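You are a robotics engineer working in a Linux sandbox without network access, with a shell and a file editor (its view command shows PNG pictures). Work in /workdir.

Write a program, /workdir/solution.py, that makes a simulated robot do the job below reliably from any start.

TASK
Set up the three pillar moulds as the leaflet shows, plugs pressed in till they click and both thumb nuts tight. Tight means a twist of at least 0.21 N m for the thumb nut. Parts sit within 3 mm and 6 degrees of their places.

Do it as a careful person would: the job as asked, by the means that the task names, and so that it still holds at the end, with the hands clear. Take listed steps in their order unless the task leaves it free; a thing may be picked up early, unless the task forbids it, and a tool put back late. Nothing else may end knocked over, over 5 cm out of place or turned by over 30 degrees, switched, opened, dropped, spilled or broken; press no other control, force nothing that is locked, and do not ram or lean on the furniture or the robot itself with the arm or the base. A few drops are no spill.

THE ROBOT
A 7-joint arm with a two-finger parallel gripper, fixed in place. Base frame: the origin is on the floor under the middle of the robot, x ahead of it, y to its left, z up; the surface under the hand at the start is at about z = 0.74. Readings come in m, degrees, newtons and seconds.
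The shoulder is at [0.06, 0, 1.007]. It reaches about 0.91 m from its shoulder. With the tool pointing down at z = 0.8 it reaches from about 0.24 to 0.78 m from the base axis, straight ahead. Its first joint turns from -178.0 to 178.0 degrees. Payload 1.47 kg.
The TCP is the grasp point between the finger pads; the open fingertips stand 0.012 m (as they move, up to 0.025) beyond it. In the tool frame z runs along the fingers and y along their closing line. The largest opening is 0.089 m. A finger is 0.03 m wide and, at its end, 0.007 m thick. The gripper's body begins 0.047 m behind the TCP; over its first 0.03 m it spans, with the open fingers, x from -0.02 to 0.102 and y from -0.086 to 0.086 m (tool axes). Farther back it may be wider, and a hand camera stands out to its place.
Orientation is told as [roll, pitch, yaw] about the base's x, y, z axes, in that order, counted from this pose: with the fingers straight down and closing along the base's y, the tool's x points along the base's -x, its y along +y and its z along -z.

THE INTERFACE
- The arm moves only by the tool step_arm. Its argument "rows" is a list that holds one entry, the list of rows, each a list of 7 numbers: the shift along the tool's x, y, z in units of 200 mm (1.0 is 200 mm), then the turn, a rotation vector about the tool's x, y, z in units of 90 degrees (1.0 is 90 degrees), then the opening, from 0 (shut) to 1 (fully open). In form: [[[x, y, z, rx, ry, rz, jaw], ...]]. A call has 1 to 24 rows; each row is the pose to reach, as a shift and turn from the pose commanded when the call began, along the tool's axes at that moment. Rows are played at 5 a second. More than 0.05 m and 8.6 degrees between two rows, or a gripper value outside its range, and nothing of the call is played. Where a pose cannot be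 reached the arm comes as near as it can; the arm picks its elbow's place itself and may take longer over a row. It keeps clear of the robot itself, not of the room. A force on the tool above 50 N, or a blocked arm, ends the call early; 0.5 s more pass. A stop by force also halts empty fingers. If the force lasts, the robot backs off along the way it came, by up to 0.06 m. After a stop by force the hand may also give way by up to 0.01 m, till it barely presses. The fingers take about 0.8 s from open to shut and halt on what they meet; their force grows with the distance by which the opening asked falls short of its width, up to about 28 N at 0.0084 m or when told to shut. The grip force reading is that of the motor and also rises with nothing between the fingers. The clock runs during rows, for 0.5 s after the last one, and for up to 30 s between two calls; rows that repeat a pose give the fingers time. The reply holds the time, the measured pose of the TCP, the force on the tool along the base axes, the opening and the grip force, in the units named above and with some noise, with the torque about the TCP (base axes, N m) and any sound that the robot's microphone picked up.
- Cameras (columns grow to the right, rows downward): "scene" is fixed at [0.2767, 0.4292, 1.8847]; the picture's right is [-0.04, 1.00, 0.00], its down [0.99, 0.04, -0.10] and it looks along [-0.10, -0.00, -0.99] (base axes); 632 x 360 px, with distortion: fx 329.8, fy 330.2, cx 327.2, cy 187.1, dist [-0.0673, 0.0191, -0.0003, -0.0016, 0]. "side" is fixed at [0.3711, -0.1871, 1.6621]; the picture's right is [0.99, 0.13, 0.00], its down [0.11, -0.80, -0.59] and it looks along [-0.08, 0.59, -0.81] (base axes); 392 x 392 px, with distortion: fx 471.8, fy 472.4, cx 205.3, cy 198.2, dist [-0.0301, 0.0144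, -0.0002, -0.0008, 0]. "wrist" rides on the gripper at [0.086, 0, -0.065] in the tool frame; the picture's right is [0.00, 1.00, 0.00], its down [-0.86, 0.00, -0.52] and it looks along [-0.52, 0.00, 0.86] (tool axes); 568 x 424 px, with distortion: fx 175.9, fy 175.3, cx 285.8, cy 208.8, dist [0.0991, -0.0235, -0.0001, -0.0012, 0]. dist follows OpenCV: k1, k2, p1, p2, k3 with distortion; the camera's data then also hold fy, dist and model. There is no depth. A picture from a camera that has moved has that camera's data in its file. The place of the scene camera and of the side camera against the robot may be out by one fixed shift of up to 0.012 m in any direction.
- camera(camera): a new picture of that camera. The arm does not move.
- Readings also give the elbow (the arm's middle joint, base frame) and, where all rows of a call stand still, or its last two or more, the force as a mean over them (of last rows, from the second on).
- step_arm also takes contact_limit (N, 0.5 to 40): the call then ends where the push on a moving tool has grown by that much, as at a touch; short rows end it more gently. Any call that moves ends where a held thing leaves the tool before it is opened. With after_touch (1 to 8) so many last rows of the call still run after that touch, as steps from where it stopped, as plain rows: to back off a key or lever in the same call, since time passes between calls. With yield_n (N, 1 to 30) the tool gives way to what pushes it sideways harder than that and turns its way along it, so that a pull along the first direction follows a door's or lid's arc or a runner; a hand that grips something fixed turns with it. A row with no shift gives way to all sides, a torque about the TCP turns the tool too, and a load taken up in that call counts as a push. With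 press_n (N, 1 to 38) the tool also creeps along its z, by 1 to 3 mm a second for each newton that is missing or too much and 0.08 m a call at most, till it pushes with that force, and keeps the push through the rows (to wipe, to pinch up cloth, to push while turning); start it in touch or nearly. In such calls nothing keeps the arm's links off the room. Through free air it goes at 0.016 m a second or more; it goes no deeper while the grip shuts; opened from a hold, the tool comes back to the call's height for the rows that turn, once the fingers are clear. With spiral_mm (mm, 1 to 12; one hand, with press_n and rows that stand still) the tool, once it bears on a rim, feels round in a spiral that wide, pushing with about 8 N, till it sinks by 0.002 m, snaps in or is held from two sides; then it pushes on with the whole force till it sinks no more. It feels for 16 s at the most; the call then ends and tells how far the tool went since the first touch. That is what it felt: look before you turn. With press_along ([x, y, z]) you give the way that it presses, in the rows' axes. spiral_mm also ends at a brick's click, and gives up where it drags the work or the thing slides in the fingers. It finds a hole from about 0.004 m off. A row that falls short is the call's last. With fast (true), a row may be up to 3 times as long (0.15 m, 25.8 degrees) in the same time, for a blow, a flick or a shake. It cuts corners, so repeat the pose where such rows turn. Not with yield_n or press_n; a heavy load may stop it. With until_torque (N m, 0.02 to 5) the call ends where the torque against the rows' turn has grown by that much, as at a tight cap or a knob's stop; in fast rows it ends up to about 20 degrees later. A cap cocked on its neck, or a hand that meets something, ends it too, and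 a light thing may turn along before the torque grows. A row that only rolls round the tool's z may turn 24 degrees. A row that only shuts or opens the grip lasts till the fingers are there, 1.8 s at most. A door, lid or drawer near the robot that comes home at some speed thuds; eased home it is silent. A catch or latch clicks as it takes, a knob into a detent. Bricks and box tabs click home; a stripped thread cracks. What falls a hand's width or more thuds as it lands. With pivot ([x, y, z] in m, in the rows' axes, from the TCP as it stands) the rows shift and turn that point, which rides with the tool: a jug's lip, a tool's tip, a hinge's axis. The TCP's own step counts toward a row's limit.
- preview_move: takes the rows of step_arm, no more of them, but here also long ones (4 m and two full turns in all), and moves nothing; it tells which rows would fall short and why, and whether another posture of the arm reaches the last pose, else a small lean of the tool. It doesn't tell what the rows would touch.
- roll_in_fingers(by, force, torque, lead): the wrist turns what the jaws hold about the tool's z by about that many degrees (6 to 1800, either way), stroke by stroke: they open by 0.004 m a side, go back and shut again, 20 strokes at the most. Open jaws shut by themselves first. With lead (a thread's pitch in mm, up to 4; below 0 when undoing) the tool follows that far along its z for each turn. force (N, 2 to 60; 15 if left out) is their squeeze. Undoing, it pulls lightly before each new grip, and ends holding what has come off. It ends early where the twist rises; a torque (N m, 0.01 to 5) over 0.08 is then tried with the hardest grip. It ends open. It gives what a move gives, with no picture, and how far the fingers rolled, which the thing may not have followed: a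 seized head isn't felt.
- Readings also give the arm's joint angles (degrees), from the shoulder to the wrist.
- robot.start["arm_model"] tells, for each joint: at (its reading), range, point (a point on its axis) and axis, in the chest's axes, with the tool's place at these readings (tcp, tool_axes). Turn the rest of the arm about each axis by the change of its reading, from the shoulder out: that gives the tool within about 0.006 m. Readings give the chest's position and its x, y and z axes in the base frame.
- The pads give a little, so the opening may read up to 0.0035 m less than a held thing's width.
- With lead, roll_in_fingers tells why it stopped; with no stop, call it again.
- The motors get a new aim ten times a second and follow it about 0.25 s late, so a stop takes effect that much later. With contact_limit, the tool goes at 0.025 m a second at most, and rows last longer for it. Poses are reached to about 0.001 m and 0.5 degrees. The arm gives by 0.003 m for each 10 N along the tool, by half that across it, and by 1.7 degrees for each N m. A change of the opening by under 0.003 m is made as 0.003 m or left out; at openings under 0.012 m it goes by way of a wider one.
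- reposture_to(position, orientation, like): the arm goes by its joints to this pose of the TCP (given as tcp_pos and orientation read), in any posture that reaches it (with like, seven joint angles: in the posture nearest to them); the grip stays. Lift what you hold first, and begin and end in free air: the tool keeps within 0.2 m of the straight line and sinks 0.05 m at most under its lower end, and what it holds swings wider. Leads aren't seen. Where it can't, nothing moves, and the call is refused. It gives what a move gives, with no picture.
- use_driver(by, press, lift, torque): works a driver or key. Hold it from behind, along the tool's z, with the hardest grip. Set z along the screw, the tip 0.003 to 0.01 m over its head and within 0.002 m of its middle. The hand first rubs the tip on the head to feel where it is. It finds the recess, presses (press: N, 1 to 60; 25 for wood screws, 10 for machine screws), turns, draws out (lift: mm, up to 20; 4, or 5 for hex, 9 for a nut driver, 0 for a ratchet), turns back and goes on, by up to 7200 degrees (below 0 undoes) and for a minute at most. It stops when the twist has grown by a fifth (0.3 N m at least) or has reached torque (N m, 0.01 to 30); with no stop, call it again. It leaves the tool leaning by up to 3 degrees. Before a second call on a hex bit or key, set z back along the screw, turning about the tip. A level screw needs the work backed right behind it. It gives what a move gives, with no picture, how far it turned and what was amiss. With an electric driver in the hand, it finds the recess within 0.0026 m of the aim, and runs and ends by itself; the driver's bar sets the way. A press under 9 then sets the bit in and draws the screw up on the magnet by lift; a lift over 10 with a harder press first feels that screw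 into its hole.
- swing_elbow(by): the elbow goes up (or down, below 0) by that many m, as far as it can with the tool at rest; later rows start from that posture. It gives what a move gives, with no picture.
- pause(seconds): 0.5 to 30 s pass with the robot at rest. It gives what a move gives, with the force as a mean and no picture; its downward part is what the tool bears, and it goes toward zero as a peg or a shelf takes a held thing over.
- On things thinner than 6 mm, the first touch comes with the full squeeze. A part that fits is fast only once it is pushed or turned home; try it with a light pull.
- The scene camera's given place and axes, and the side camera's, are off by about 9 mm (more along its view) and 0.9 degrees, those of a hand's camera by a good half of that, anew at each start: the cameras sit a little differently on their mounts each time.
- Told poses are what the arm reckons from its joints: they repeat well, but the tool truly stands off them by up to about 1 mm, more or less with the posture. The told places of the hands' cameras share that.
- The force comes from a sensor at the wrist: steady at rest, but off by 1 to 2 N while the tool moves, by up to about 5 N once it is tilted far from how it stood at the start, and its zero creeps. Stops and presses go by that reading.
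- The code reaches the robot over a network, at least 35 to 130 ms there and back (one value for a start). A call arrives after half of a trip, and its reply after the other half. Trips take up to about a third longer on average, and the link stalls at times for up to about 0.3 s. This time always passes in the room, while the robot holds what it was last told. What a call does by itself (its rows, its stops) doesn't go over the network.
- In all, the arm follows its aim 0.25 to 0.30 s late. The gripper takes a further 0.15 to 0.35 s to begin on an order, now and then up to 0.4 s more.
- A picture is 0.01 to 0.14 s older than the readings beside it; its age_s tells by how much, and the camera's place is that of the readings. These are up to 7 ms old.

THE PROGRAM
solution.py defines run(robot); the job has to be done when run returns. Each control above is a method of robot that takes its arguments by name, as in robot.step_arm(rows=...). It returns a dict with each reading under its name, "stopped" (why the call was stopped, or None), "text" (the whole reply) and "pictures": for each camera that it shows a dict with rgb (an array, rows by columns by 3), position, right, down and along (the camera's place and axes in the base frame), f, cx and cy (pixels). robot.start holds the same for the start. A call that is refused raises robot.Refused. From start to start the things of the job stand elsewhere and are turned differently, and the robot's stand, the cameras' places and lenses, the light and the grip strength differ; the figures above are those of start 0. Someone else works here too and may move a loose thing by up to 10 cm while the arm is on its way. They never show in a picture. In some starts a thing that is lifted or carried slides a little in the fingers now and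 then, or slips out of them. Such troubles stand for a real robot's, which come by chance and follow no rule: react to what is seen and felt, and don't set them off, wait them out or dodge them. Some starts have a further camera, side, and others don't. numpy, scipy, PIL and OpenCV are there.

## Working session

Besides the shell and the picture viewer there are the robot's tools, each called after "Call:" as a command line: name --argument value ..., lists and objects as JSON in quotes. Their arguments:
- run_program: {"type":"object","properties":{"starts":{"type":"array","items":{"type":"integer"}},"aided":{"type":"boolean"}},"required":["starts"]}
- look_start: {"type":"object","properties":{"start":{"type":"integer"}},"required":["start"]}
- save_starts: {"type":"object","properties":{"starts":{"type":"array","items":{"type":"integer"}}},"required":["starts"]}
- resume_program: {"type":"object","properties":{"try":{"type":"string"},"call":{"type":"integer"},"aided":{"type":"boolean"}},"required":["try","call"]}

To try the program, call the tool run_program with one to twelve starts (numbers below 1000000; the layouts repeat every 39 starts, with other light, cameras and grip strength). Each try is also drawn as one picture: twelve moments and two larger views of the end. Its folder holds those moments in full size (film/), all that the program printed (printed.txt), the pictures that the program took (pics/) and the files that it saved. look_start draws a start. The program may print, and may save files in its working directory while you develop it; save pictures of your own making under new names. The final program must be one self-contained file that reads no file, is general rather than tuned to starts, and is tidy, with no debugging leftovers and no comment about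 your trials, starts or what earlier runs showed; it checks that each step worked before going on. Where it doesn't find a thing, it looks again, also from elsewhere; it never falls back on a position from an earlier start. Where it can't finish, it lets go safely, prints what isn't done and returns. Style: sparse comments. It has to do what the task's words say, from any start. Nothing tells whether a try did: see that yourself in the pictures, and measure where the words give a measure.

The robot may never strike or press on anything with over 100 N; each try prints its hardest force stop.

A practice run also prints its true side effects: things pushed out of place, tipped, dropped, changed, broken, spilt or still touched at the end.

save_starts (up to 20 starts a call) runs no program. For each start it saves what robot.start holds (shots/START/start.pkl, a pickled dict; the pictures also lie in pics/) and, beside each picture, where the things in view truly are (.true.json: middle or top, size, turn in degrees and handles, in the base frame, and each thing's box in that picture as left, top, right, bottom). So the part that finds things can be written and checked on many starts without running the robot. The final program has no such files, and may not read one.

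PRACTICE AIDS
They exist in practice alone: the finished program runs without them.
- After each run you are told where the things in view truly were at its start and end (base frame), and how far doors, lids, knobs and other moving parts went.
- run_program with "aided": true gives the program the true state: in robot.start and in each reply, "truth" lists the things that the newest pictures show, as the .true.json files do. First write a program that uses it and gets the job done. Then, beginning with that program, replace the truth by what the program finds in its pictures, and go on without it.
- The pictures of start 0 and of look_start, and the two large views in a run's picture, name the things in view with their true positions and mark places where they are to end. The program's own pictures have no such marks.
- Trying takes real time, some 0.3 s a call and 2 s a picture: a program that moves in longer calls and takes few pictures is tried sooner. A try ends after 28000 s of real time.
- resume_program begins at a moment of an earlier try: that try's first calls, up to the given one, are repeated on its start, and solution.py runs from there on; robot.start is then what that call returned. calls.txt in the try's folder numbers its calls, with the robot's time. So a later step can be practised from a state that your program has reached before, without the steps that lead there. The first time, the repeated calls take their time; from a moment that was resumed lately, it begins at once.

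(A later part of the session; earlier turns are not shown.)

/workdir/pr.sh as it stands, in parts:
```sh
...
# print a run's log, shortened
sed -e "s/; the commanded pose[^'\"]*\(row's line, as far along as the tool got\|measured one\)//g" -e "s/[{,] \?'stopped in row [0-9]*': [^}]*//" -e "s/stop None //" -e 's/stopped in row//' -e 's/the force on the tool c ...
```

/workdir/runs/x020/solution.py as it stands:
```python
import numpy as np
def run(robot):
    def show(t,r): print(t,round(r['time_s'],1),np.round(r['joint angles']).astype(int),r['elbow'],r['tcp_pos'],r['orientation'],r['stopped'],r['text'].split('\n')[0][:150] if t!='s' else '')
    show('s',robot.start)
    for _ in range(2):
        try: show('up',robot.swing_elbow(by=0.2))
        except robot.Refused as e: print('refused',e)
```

Call:
run_program --starts '[271,272,273,274,275,276,277,278,279,280,281,282]'

```text
start 271: the program ran to its end; ended at 990 s after 347 calls; force stops 0; side effects: none; picture: runs/041_start271/film.png
truly, at the start (base frame, m): slim mould tube middle [0.25, 0.648, 0.78], turned -53.0 degrees; wick pin middle [0.491, 0.306, 0.806], turned 131.0 degrees; medium mould tube middle [0.191, 0.46, 0.78], turned -8.0 degrees; wick pin middle [0.517, 0.276, 0.806], turned 131.0 degrees; wide mould tube middle [0.115, 0.567, 0.78], turned 133.0 degrees; wick pin middle [0.543, 0.245, 0.806], turned 131.0 degrees; wick bar middle [0.407, 0.262, 0.747], turned 144.0 degrees; mould plug middle [0.211, 0.742, 0.752], turned 46.0 degrees; mould plug middle [0.107, 0.677, 0.752], turned -49.0 degrees; mould plug middle [0.007, 0.729, 0.752], turned 79.0 degrees; thumb nut middle [0.561, 0.173, 0.747], turned -31.0 degrees; thumb nut middle [0.632, 0.212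, 0.747], turned 173.0 degrees; mould leaflet middle [0.459, 0.488, 0.89], turned -43.0 degrees; pin block middle [0.517, 0.277, 0.76], turned -49.0 degrees
truly, at the end (base frame, m): slim mould tube middle [0.261, 0.495, 0.805], turned -113.0 degrees; wick pin middle [0.352, 0.405, 0.819], turned 125.0 degrees; medium mould tube middle [0.304, 0.452, 0.805], turned -3.0 degrees; wick pin middle [0.305, 0.452, 0.819], turned 118.0 degrees; wide mould tube middle [0.351, 0.405, 0.805], turned 144.0 degrees; wick pin middle [0.261, 0.495, 0.819], turned 124.0 degrees; wick bar middle [0.308, 0.449, 0.852], turned -45.0 degrees; mould plug middle [0.261, 0.496, 0.765], turned 85.0 degrees; mould plug middle [0.304, 0.453, 0.765], turned -50.0 degrees; mould plug middle [0.351, 0.405, 0.765], turned -40.0 degrees; thumb nut middle [0.228, 0.528, 0.867], turned 159.0 degrees; thumb nut middle [0.387, 0.37, 0.866], turned -115.0 degrees; mould leaflet middle [0.459, 0.488, 0.89], turned -43.0 degrees
Done.

start 272: the program ran to its end; ended at 1369 s after 498 calls; force stops 0; side effects: none; picture: runs/041_start272/film.png
truly, at the start (base frame, m): slim mould tube middle [0.248, 0.285, 0.78], turned -15.0 degrees; wick pin middle [0.415, 0.183, 0.806], turned 117.0 degrees; medium mould tube middle [0.148, 0.598, 0.78], turned -159.0 degrees; wick pin middle [0.433, 0.147, 0.806], turned 117.0 degrees; wide mould tube middle [0.094, 0.714, 0.78], turned -138.0 degrees; wick pin middle [0.451, 0.111, 0.806], turned 117.0 degrees; wick bar middle [0.641, 0.059, 0.747], turned 91.0 degrees; mould plug middle [0.135, 0.512, 0.752], turned 142.0 degrees; mould plug middle [0.05, 0.634, 0.752], turned 151.0 degrees; mould plug middle [0.096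, 0.418, 0.752], turned -16.0 degrees; thumb nut middle [0.447, 0.26, 0.747], turned -6.0 degrees; thumb nut middle [0.565, 0.199, 0.747], turned 159.0 degrees; mould leaflet middle [0.405, 0.441, 0.89], turned -45.0 degrees
truly, at the end (base frame, m): slim mould tube middle [0.225, 0.39, 0.805], turned 30.0 degrees; wick pin middle [0.315, 0.299, 0.819], turned 116.0 degrees; medium mould tube middle [0.269, 0.346, 0.805], turned -178.0 degrees; wick pin middle [0.269, 0.347, 0.819], turned 117.0 degrees; wide mould tube middle [0.316, 0.3, 0.805], turned -137.0 degrees; wick pin middle [0.225, 0.39, 0.819], turned 116.0 degrees; wick bar middle [0.272, 0.343, 0.852], turned -45.0 degrees; mould plug middle [0.226, 0.39, 0.765], turned -173.0 degrees; mould plug middle [0.269, 0.346, 0.765], turned 130.0 degrees; mould plug middle [0.316, 0.299, 0.765], turned -128.0 degrees; thumb nut middle [0.193, 0.422, 0.867], turned -1.0 degrees; thumb nut middle [0.351, 0.264, 0.866], turned -119.0 degrees; mould leaflet middle [0.405, 0.441, 0.89], turned -45.0 degrees; pin block middle [0.431, 0.147, 0.76], turned -63.0 degrees
Setback: the blue plug is not where it was.
Setback: stopped in row 12: the held thing left the tool; the commanded pose is now the measured one.
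Setback: stopped in row 8: the held thing left the tool; the commanded pose is now the measured one.
Setback: stopped in row 8: the held thing left the tool; the commanded pose is now the measured one.
Done.

start 273: the program ran to its end; ended at 1412 s after 529 calls; force stops 0; side effects: none; picture: runs/041_start273/film.png
truly, at the start (base frame, m): slim mould tube middle [0.183, 0.386, 0.78], turned -164.0 degrees; wick pin middle [0.454, 0.32, 0.806], turned 136.0 degrees; medium mould tube middle [0.14, 0.613, 0.78], turned -107.0 degrees; wick pin middle [0.483, 0.292, 0.806], turned 136.0 degrees; wide mould tube middle [0.049, 0.812, 0.78], turned 61.0 degrees; wick pin middle [0.512, 0.265, 0.806], turned 136.0 degrees; wick bar middle [0.413, 0.237, 0.747], turned -29.0 degrees; mould plug middle [0.283, 0.499, 0.752], turned -29.0 degrees; mould plug middle [-0.003, 0.754, 0.752], turned 158.0 degrees; mould plug middle [0.059, 0.702, 0.752], turned -157.0 degrees; thumb nut middle [0.548, 0.367, 0.747], turned 99.0 degrees; thumb nut middle [0.609, 0.257, 0.747], turned -175.0 degrees; pin block middle [0.483, 0.294, 0.76], turned -44.0 degrees; corner post middle [0.605, -0.11, 0.81], turned -45.0 degrees; corner post middle [0.64, -0.145, 0.81], turned -45.0 degrees; top frame middle [0.495, -0.177, 0.746], turned -42.0 degrees
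truly, at the end (base frame, m): slim mould tube middle [0.19, 0.496, 0.805], turned -129.0 degrees; wick pin middle [0.281, 0.405, 0.819], turned 135.0 degrees; medium mould tube middle [0.233, 0.452, 0.805], turned -121.0 degrees; wick pin middle [0.233, 0.453, 0.819], turned 136.0 degrees; wide mould tube middle [0.281, 0.405, 0.805], turned 4.0 degrees; wick pin middle [0.191, 0.495, 0.819], turned 140.0 degrees; wick bar middle [0.237, 0.449, 0.852], turned -45.0 degrees; mould plug middle [0.19, 0.496, 0.765], turned -128.0 degrees; mould plug middle [0.233, 0.453, 0.765], turned 141.0 degrees; mould plug middle [0.281, 0.405, 0.765], turned 81.0 degrees; thumb nut middle [0.316, 0.37, 0.866], turned -76.0 degrees; thumb nut middle [0.158, 0.528, 0.867], turned 110.0 degrees; mould leaflet middle [0.354, 0.558, 0.89], turned -46.0 degrees
Setback: the yellow plug is not where it was.
Setback: stopped in row 7: the held thing left the tool; the commanded pose is now the measured one.
Setback: stopped in row 9: the held thing left the tool; the commanded pose is now the measured one.
Done.

start 274: the program ran to its end; ended at 979 s after 322 calls; force stops 0; side effects: none; picture: runs/041_start274/film.png
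truly, at the start (base frame, m): slim mould tube middle [0.166, 0.462, 0.78], turned 144.0 degrees; wick pin middle [0.505, 0.221, 0.806], turned 145.0 degrees; medium mould tube middle [0.163, 0.642, 0.78], turned -152.0 degrees; wick pin middle [0.538, 0.199, 0.806], turned 145.0 degrees; wide mould tube middle [0.15, 0.743, 0.78], turned 149.0 degrees; wick pin middle [0.571, 0.176, 0.806], turned 145.0 degrees; wick bar middle [0.445, 0.142, 0.747], turned -54.0 degrees; mould plug middle [0.222, 0.694, 0.752], turned 163.0 degrees; mould plug middle [0.182, 0.543, 0.752], turned -103.0 degrees; mould plug middle [0.027, 0.642, 0.752], turned 96.0 degrees; thumb nut middle [0.597, 0.112, 0.747], turned -179.0 degrees; thumb nut middle [0.599, 0.275, 0.747], turned -150.0 degrees; mould leaflet middle [0.414, 0.5, 0.89], turned -46.0 degrees; pin block middle [0.537, 0.2, 0.76], turned -34.0 degrees
truly, at the end (base frame, m): slim mould tube middle [0.261, 0.424, 0.805], turned -151.0 degrees; wick pin middle [0.352, 0.334, 0.819], turned 144.0 degrees; medium mould tube middle [0.304, 0.381, 0.805], turned -167.0 degrees; wick pin middle [0.305, 0.381, 0.819], turned 144.0 degrees; wide mould tube middle [0.351, 0.334, 0.805], turned -164.0 degrees; wick pin middle [0.262, 0.424, 0.819], turned 138.0 degrees; wick bar middle [0.308, 0.378, 0.852], turned -45.0 degrees; mould plug middle [0.261, 0.425, 0.765], turned -177.0 degrees; mould plug middle [0.304, 0.382, 0.765], turned -122.0 degrees; mould plug middle [0.351, 0.334, 0.764], turned -24.0 degrees; thumb nut middle [0.228, 0.457, 0.867], turned -173.0 degrees; thumb nut middle [0.387, 0.299, 0.866], turned -53.0 degrees; mould leaflet middle [0.414, 0.5, 0.89], turned -46.0 degrees
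Done.

start 275: the program ran to its end; ended at 1571 s after 522 calls; force stops 0; side effects: none; picture: runs/041_start275/film.png
truly, at the start (base frame, m): slim mould tube middle [0.034, 0.802, 0.78], turned -109.0 degrees; wick pin middle [0.438, 0.402, 0.806], turned 131.0 degrees; medium mould tube middle [-0.018, 0.71, 0.78], turned -125.0 degrees; wick pin middle [0.464, 0.372, 0.806], turned 131.0 degrees; wide mould tube middle [0.142, 0.701, 0.78], turned -100.0 degrees; wick pin middle [0.491, 0.342, 0.806], turned 131.0 degrees; wick bar middle [0.481, 0.246, 0.747], turned 144.0 degrees; mould plug middle [0.086, 0.636, 0.752], turned 72.0 degrees; mould plug middle [0.142, 0.503, 0.752], turned 132.0 degrees; mould plug middle [0.285, 0.558, 0.752], turned -87.0 degrees; thumb nut middle [0.305, 0.369, 0.747], turned -174.0 degrees; thumb nut middle [0.392, 0.46, 0.747], turned 140.0 degrees; pin block middle [0.465, 0.373, 0.76], turned -49.0 degrees; corner post middle [0.64, -0.074, 0.81], turned -45.0 degrees; mould leaflet middle [0.385, 0.597, 0.89], turned -45.0 degrees
truly, at the end (base frame, m): slim mould tube middle [0.225, 0.531, 0.805], turned -64.0 degrees; wick pin middle [0.225, 0.531, 0.819], turned 127.0 degrees; medium mould tube middle [0.268, 0.488, 0.805], turned -156.0 degrees; wick pin middle [0.316, 0.44, 0.819], turned 126.0 degrees; wide mould tube middle [0.316, 0.441, 0.805], turned 145.0 degrees; wick pin middle [0.269, 0.487, 0.819], turned 125.0 degrees; wick bar middle [0.273, 0.485, 0.852], turned -45.0 degrees; mould plug middle [0.226, 0.531, 0.765], turned 30.0 degrees; mould plug middle [0.269, 0.488, 0.765], turned 116.0 degrees; mould plug middle [0.316, 0.441, 0.765], turned -18.0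 degrees; thumb nut middle [0.351, 0.405, 0.866], turned 35.0 degrees; thumb nut middle [0.193, 0.564, 0.867], turned -137.0 degrees
Setback: stopped in row 9: the held thing left the tool; the commanded pose is now the measured one.
Setback: stopped in row 10: the held thing left the tool; the commanded pose is now the measured one.
Done.

start 276: the program ran to its end; ended at 1184 s after 423 calls; force stops 0; side effects: none; picture: runs/041_start276/film.png
truly, at the start (base frame, m): slim mould tube middle [0.142, 0.526, 0.78], turned 127.0 degrees; wick pin middle [0.527, 0.105, 0.806], turned 135.0 degrees; medium mould tube middle [0.118, 0.438, 0.78], turned -159.0 degrees; wick pin middle [0.555, 0.077, 0.806], turned 135.0 degrees; wide mould tube middle [0.172, 0.322, 0.78], turned 133.0 degrees; wick pin middle [0.583, 0.048, 0.806], turned 135.0 degrees; wick bar middle [0.535, -0.017, 0.747], turned -44.0 degrees; mould plug middle [0.241, 0.506, 0.752], turned 139.0 degrees; mould plug middle [0.065, 0.558, 0.752], turned -135.0 degrees; mould plug middle [0.008, 0.626, 0.752], turned 8.0 degrees; thumb nut middle [0.639, 0.143, 0.747], turned -126.0 degrees; thumb nut middle [0.636, -0.026, 0.747], turned 38.0 degrees; mould leaflet middle [0.489, 0.348, 0.89], turned -44.0 degrees
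truly, at the end (base frame, m): slim mould tube middle [0.297, 0.319, 0.805], turned 152.0 degrees; wick pin middle [0.387, 0.228, 0.819], turned 135.0 degrees; medium mould tube middle [0.339, 0.276, 0.805], turned 167.0 degrees; wick pin middle [0.34, 0.276, 0.819], turned 134.0 degrees; wide mould tube middle [0.387, 0.229, 0.805], turned 157.0 degrees; wick pin middle [0.296, 0.319, 0.819], turned 135.0 degrees; wick bar middle [0.344, 0.273, 0.852], turned -45.0 degrees; mould plug middle [0.296, 0.319, 0.765], turned -171.0 degrees; mould plug middle [0.339, 0.276, 0.765], turned 165.0 degrees; mould plug middle [0.387, 0.228, 0.765], turned -111.0 degrees; thumb nut middle [0.422, 0.193, 0.866], turned 151.0 degrees; thumb nut middle [0.264, 0.351, 0.867], turned -46.0 degrees; mould leaflet middle [0.489, 0.348, 0.89], turned -44.0 degrees
Setback: the bar is not where it was.
Done.

start 277: the program ran to its end; ended at 1904 s after 670 calls; force stops 0; side effects: none; picture: runs/041_start277/film.png
truly, at the start (base frame, m): slim mould tube middle [0.243, 0.644, 0.78], turned 155.0 degrees; wick pin middle [0.586, 0.243, 0.806], turned 134.0 degrees; medium mould tube middle [0.296, 0.373, 0.78], turned 150.0 degrees; wick pin middle [0.613, 0.214, 0.806], turned 134.0 degrees; wide mould tube middle [0.141, 0.601, 0.78], turned -174.0 degrees; wick pin middle [0.641, 0.185, 0.806], turned 134.0 degrees; wick bar middle [0.603, 0.145, 0.747], turned 138.0 degrees; mould plug middle [0.293, 0.68, 0.752], turned -132.0 degrees; mould plug middle [0.118, 0.693, 0.752], turned 61.0 degrees; mould plug middle [0.197, 0.51, 0.752], turned 26.0 degrees; thumb nut middle [0.714, 0.273, 0.747], turned -60.0 degrees; thumb nut middle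 [0.641, 0.284, 0.747], turned -105.0 degrees; mould leaflet middle [0.489, 0.484, 0.89], turned -43.0 degrees; pin block middle [0.613, 0.215, 0.76], turned -46.0 degrees
truly, at the end (base frame, m): slim mould tube middle [0.331, 0.425, 0.805], turned -180.0 degrees; wick pin middle [0.374, 0.382, 0.819], turned 112.0 degrees; medium mould tube middle [0.375, 0.382, 0.805], turned 139.0 degrees; wick pin middle [0.423, 0.335, 0.819], turned -1.0 degrees; wide mould tube middle [0.422, 0.335, 0.805], turned -159.0 degrees; wick pin middle [0.331, 0.425, 0.819], turned 127.0 degrees; wick bar middle [0.379, 0.378, 0.852], turned -45.0 degrees; mould plug middle [0.332, 0.425, 0.765], turned 168.0 degrees; mould plug middle [0.375, 0.382, 0.765], turned 131.0 degrees; mould plug middle [0.422, 0.334, 0.764], turned -72.0 degrees; thumb nut middle [0.299, 0.457, 0.867], turned 49.0 degrees; thumb nut middle [0.458, 0.299, 0.866], turned -171.0 degrees; mould leaflet middle [0.489, 0.484, 0.89], turned -43.0 degrees
Setback: stopped in row 20: the held thing left the tool; the commanded pose is now the measured one.
Setback: stopped in row 7: the held thing left the tool; the commanded pose is now the measured one.
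Setback: stopped in row 7: the held thing left the tool; the commanded pose is now the measured one.
Done.

start 278: the program ran to its end; ended at 1075 s after 376 calls; force stops 0; side effects: none; picture: runs/041_start278/film.png
truly, at the start (base frame, m): slim mould tube middle [0.121, 0.649, 0.78], turned -75.0 degrees; wick pin middle [0.529, 0.176, 0.806], turned 144.0 degrees; medium mould tube middle [0.223, 0.64, 0.78], turned -146.0 degrees; wick pin middle [0.562, 0.153, 0.806], turned 144.0 degrees; wide mould tube middle [0.153, 0.514, 0.78], turned -121.0 degrees; wick pin middle [0.594, 0.129, 0.806], turned 144.0 degrees; wick bar middle [0.537, 0.059, 0.747], turned -50.0 degrees; mould plug middle [0.264, 0.327, 0.752], turned 0.0 degrees; mould plug middle [0.085, 0.56, 0.752], turned 23.0 degrees; mould plug middle [0.193, 0.388, 0.752], turned 166.0 degrees; thumb nut middle [0.601, 0.262, 0.747], turned -119.0 degrees; thumb nut middle [0.674, 0.251, 0.747], turned 56.0 degrees; mould leaflet middle [0.424, 0.46, 0.89], turned -39.0 degrees
truly, at the end (base frame, m): slim mould tube middle [0.296, 0.39, 0.805], turned -65.0 degrees; wick pin middle [0.387, 0.298, 0.819], turned 144.0 degrees; medium mould tube middle [0.34, 0.346, 0.805], turned 154.0 degrees; wick pin middle [0.34, 0.345, 0.819], turned 150.0 degrees; wide mould tube middle [0.387, 0.299, 0.805], turned -111.0 degrees; wick pin middle [0.296, 0.39, 0.819], turned 144.0 degrees; wick bar middle [0.343, 0.343, 0.852], turned -45.0 degrees; mould plug middle [0.296, 0.39, 0.765], turned 77.0 degrees; mould plug middle [0.339, 0.346, 0.765], turned -5.0 degrees; mould plug middle [0.387, 0.299, 0.765], turned 77.0 degrees; thumb nut middle [0.264, 0.422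, 0.867], turned 5.0 degrees; thumb nut middle [0.422, 0.264, 0.866], turned -125.0 degrees; mould leaflet middle [0.424, 0.46, 0.89], turned -39.0 degrees
Done.

start 279: the program ran to its end; ended at 1132 s after 402 calls; force stops 0; side effects: none; picture: runs/041_start279/film.png
truly, at the start (base frame, m): slim mould tube middle [0.045, 0.557, 0.78], turned -34.0 degrees; wick pin middle [0.52, 0.193, 0.806], turned 160.0 degrees; medium mould tube middle [0.207, 0.646, 0.78], turned -123.0 degrees; wick pin middle [0.558, 0.179, 0.806], turned 160.0 degrees; wide mould tube middle [0.082, 0.69, 0.78], turned 81.0 degrees; wick pin middle [0.596, 0.166, 0.806], turned 160.0 degrees; wick bar middle [0.586, 0.003, 0.747], turned 120.0 degrees; mould plug middle [0.267, 0.512, 0.752], turned 130.0 degrees; mould plug middle [-0.015, 0.622, 0.752], turned -172.0 degrees; mould plug middle [0.159, 0.509, 0.752], turned -15.0 degrees; thumb nut middle [0.39, 0.375, 0.747], turned -34.0 degrees; thumb nut middle [0.641, 0.265, 0.747], turned -51.0 degrees; mould leaflet middle [0.427, 0.482, 0.89], turned -46.0 degrees
truly, at the end (base frame, m): slim mould tube middle [0.261, 0.425, 0.805], turned -29.0 degrees; wick pin middle [0.352, 0.334, 0.819], turned 160.0 degrees; medium mould tube middle [0.305, 0.382, 0.805], turned -142.0 degrees; wick pin middle [0.304, 0.381, 0.819], turned 162.0 degrees; wide mould tube middle [0.352, 0.335, 0.805], turned 89.0 degrees; wick pin middle [0.261, 0.425, 0.819], turned 163.0 degrees; wick bar middle [0.308, 0.379, 0.852], turned -45.0 degrees; mould plug middle [0.261, 0.425, 0.765], turned 71.0 degrees; mould plug middle [0.304, 0.382, 0.765], turned 162.0 degrees; mould plug middle [0.351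, 0.334, 0.765], turned -121.0 degrees; thumb nut middle [0.387, 0.299, 0.866], turned 36.0 degrees; thumb nut middle [0.228, 0.457, 0.867], turned -51.0 degrees; mould leaflet middle [0.427, 0.482, 0.89], turned -46.0 degrees
Setback: stopped in row 4: the held thing left the tool; the commanded pose is now the measured one.
Setback: stopped in row 4: the held thing left the tool; the commanded pose is now the measured one.
Done.

start 280: the program ran to its end; ended at 995 s after 333 calls; force stops 0; side effects: none; picture: runs/041_start280/film.png
truly, at the start (base frame, m): slim mould tube middle [0.221, 0.441, 0.78], turned -45.0 degrees; wick pin middle [0.474, 0.182, 0.806], turned 135.0 degrees; medium mould tube middle [0.05, 0.671, 0.78], turned -152.0 degrees; wick pin middle [0.502, 0.153, 0.806], turned 135.0 degrees; wide mould tube middle [0.134, 0.62, 0.78], turned 98.0 degrees; wick pin middle [0.53, 0.125, 0.806], turned 135.0 degrees; wick bar middle [0.603, -0.031, 0.747], turned 137.0 degrees; mould plug middle [0.15, 0.46, 0.752], turned -78.0 degrees; mould plug middle [0.034, 0.542, 0.752], turned -14.0 degrees; mould plug middle [0.258, 0.252, 0.752], turned 71.0 degrees; thumb nut middle [0.603, 0.15, 0.747], turned 95.0 degrees; thumb nut middle [0.645, 0.113, 0.747], turned -106.0 degrees; corner post middle [0.675, -0.251, 0.81], turned -45.0 degrees; pin block middle [0.502, 0.155, 0.76], turned -45.0 degrees; top frame middle [0.566, -0.318, 0.746], turned -42.0 degrees; corner post middle [0.711, -0.286, 0.81], turned -45.0 degrees
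truly, at the end (base frame, m): slim mould tube middle [0.261, 0.355, 0.805], turned -20.0 degrees; wick pin middle [0.352, 0.264, 0.819], turned 132.0 degrees; medium mould tube middle [0.304, 0.312, 0.805], turned -137.0 degrees; wick pin middle [0.303, 0.312, 0.819], turned 134.0 degrees; wide mould tube middle [0.352, 0.263, 0.805], turned 104.0 degrees; wick pin middle [0.26, 0.355, 0.819], turned 134.0 degrees; wick bar middle [0.308, 0.308, 0.852], turned -45.0 degrees; mould plug middle [0.261, 0.354, 0.765], turned -76.0 degrees; mould plug middle [0.304, 0.311, 0.765], turned -37.0 degrees; mould plug middle [0.351, 0.264, 0.765], turned -4.0 degrees; thumb nut middle [0.387, 0.228, 0.866], turned -108.0 degrees; thumb nut middle [0.228, 0.387, 0.867], turned 150.0 degrees; mould leaflet middle [0.443, 0.371, 0.89], turned -45.0 degrees
Done.

start 281: the program ran to its end; ended at 1015 s after 331 calls; force stops 0; side effects: none; picture: runs/041_start281/film.png
truly, at the start (base frame, m): slim mould tube middle [0.175, 0.611, 0.78], turned 8.0 degrees; wick pin middle [0.419, 0.193, 0.806], turned 131.0 degrees; medium mould tube middle [-0.041, 0.636, 0.78], turned -148.0 degrees; wick pin middle [0.446, 0.163, 0.806], turned 131.0 degrees; wide mould tube middle [0.08, 0.717, 0.78], turned 3.0 degrees; wick pin middle [0.472, 0.133, 0.806], turned 131.0 degrees; wick bar middle [0.486, -0.024, 0.747], turned 120.0 degrees; mould plug middle [0.109, 0.588, 0.752], turned -125.0 degrees; mould plug middle [0.105, 0.425, 0.752], turned 96.0 degrees; mould plug middle [0.148, 0.517, 0.752], turned -166.0 degrees; thumb nut middle [0.547, 0.199, 0.747], turned -14.0 degrees; thumb nut middle [0.342, 0.358, 0.747], turned -9.0 degrees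; pin block middle [0.446, 0.164, 0.76], turned -49.0 degrees; mould leaflet middle [0.385, 0.456, 0.89], turned -45.0 degrees
truly, at the end (base frame, m): slim mould tube middle [0.226, 0.39, 0.805], turned -6.0 degrees; wick pin middle [0.317, 0.299, 0.819], turned 126.0 degrees; medium mould tube middle [0.269, 0.347, 0.805], turned 172.0 degrees; wick pin middle [0.269, 0.346, 0.819], turned 126.0 degrees; wide mould tube middle [0.316, 0.3, 0.805], turned 7.0 degrees; wick pin middle [0.227, 0.389, 0.819], turned 126.0 degrees; wick bar middle [0.273, 0.343, 0.852], turned -45.0 degrees; mould plug middle [0.226, 0.39, 0.765], turned -60.0 degrees; mould plug middle [0.269, 0.346, 0.765], turned 81.0 degrees; mould plug middle [0.316, 0.299, 0.765], turned 89.0 degrees; thumb nut middle [0.193, 0.422, 0.867], turned -140.0 degrees; thumb nut middle [0.351, 0.264, 0.866], turned -162.0 degrees; mould leaflet middle [0.385, 0.456, 0.89], turned -45.0 degrees
Done.

start 282: the program ran to its end; ended at 1065 s after 354 calls; force stops 0; side effects: none; picture: runs/041_start282/film.png
truly, at the start (base frame, m): slim mould tube middle [0.439, 0.131, 0.78], turned 58.0 degrees; wick pin middle [0.417, -0.206, 0.806], turned 96.0 degrees; medium mould tube middle [0.42, 0.461, 0.78], turned 111.0 degrees; wick pin middle [0.421, -0.246, 0.806], turned 96.0 degrees; wide mould tube middle [0.504, 0.383, 0.78], turned -176.0 degrees; wick pin middle [0.425, -0.286, 0.806], turned 96.0 degrees; wick bar middle [0.313, -0.146, 0.747], turned 101.0 degrees; mould plug middle [0.316, 0.344, 0.752], turned 145.0 degrees; mould plug middle [0.405, 0.354, 0.752], turned 112.0 degrees; mould plug middle [0.432, 0.263, 0.752], turned -51.0 degrees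; thumb nut middle [0.455, 0.02, 0.747], turned 71.0 degrees; thumb nut middle [0.532, -0.385, 0.747], turned 98.0 degrees; pin block middle [0.422, -0.245, 0.76], turned -84.0 degrees; mould leaflet middle [0.547, 0.034, 0.89], turned -89.0 degrees
truly, at the end (base frame, m): slim mould tube middle [0.385, 0.116, 0.805], turned 58.0 degrees; wick pin middle [0.384, -0.012, 0.819], turned 100.0 degrees; medium mould tube middle [0.385, 0.055, 0.805], turned 70.0 degrees; wick pin middle [0.385, 0.054, 0.819], turned 109.0 degrees; wide mould tube middle [0.385, -0.012, 0.805], turned -177.0 degrees; wick pin middle [0.385, 0.116, 0.819], turned 101.0 degrees; wick bar middle [0.385, 0.049, 0.852], turned -90.0 degrees; mould plug middle [0.385, 0.116, 0.765], turned 151.0 degrees; mould plug middle [0.385, 0.055, 0.765], turned 77.0 degrees; mould plug middle [0.385, -0.012, 0.764], turned -155.0 degrees; thumb nut middle [0.385, -0.062, 0.866], turned -46.0 degrees; thumb nut middle [0.385, 0.162, 0.867], turned -11.0 degrees; mould leaflet middle [0.547, 0.034, 0.89], turned -89.0 degrees
Done.
```

```bash
cd /workdir && md5sum solution.py runs/041_start277/solution.py && grep -c Spy solution.py; cat runs/041_start2*/printed.txt | sed 's/in row [0-9]*//' | cut -c1-60 | sort | uniq -c; ls runs/041_start277/film
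```

```text
0404686d41c5e1ee723299549d4589c2  solution.py
0404686d41c5e1ee723299549d4589c2  runs/041_start277/solution.py
0
     12 Done.
     12 Setback: stopped : the held thing left the tool; the command
      1 Setback: the bar is not where it was.
      1 Setback: the blue plug is not where it was.
      1 Setback: the yellow plug is not where it was.
00_0s.png
01_47s.png
02_105s.png
03_173s.png
04_253s.png
05_417s.png
06_583s.png
07_961s.png
08_1129s.png
09_1330s.png
10_1641s.png
11_1904s.png
```

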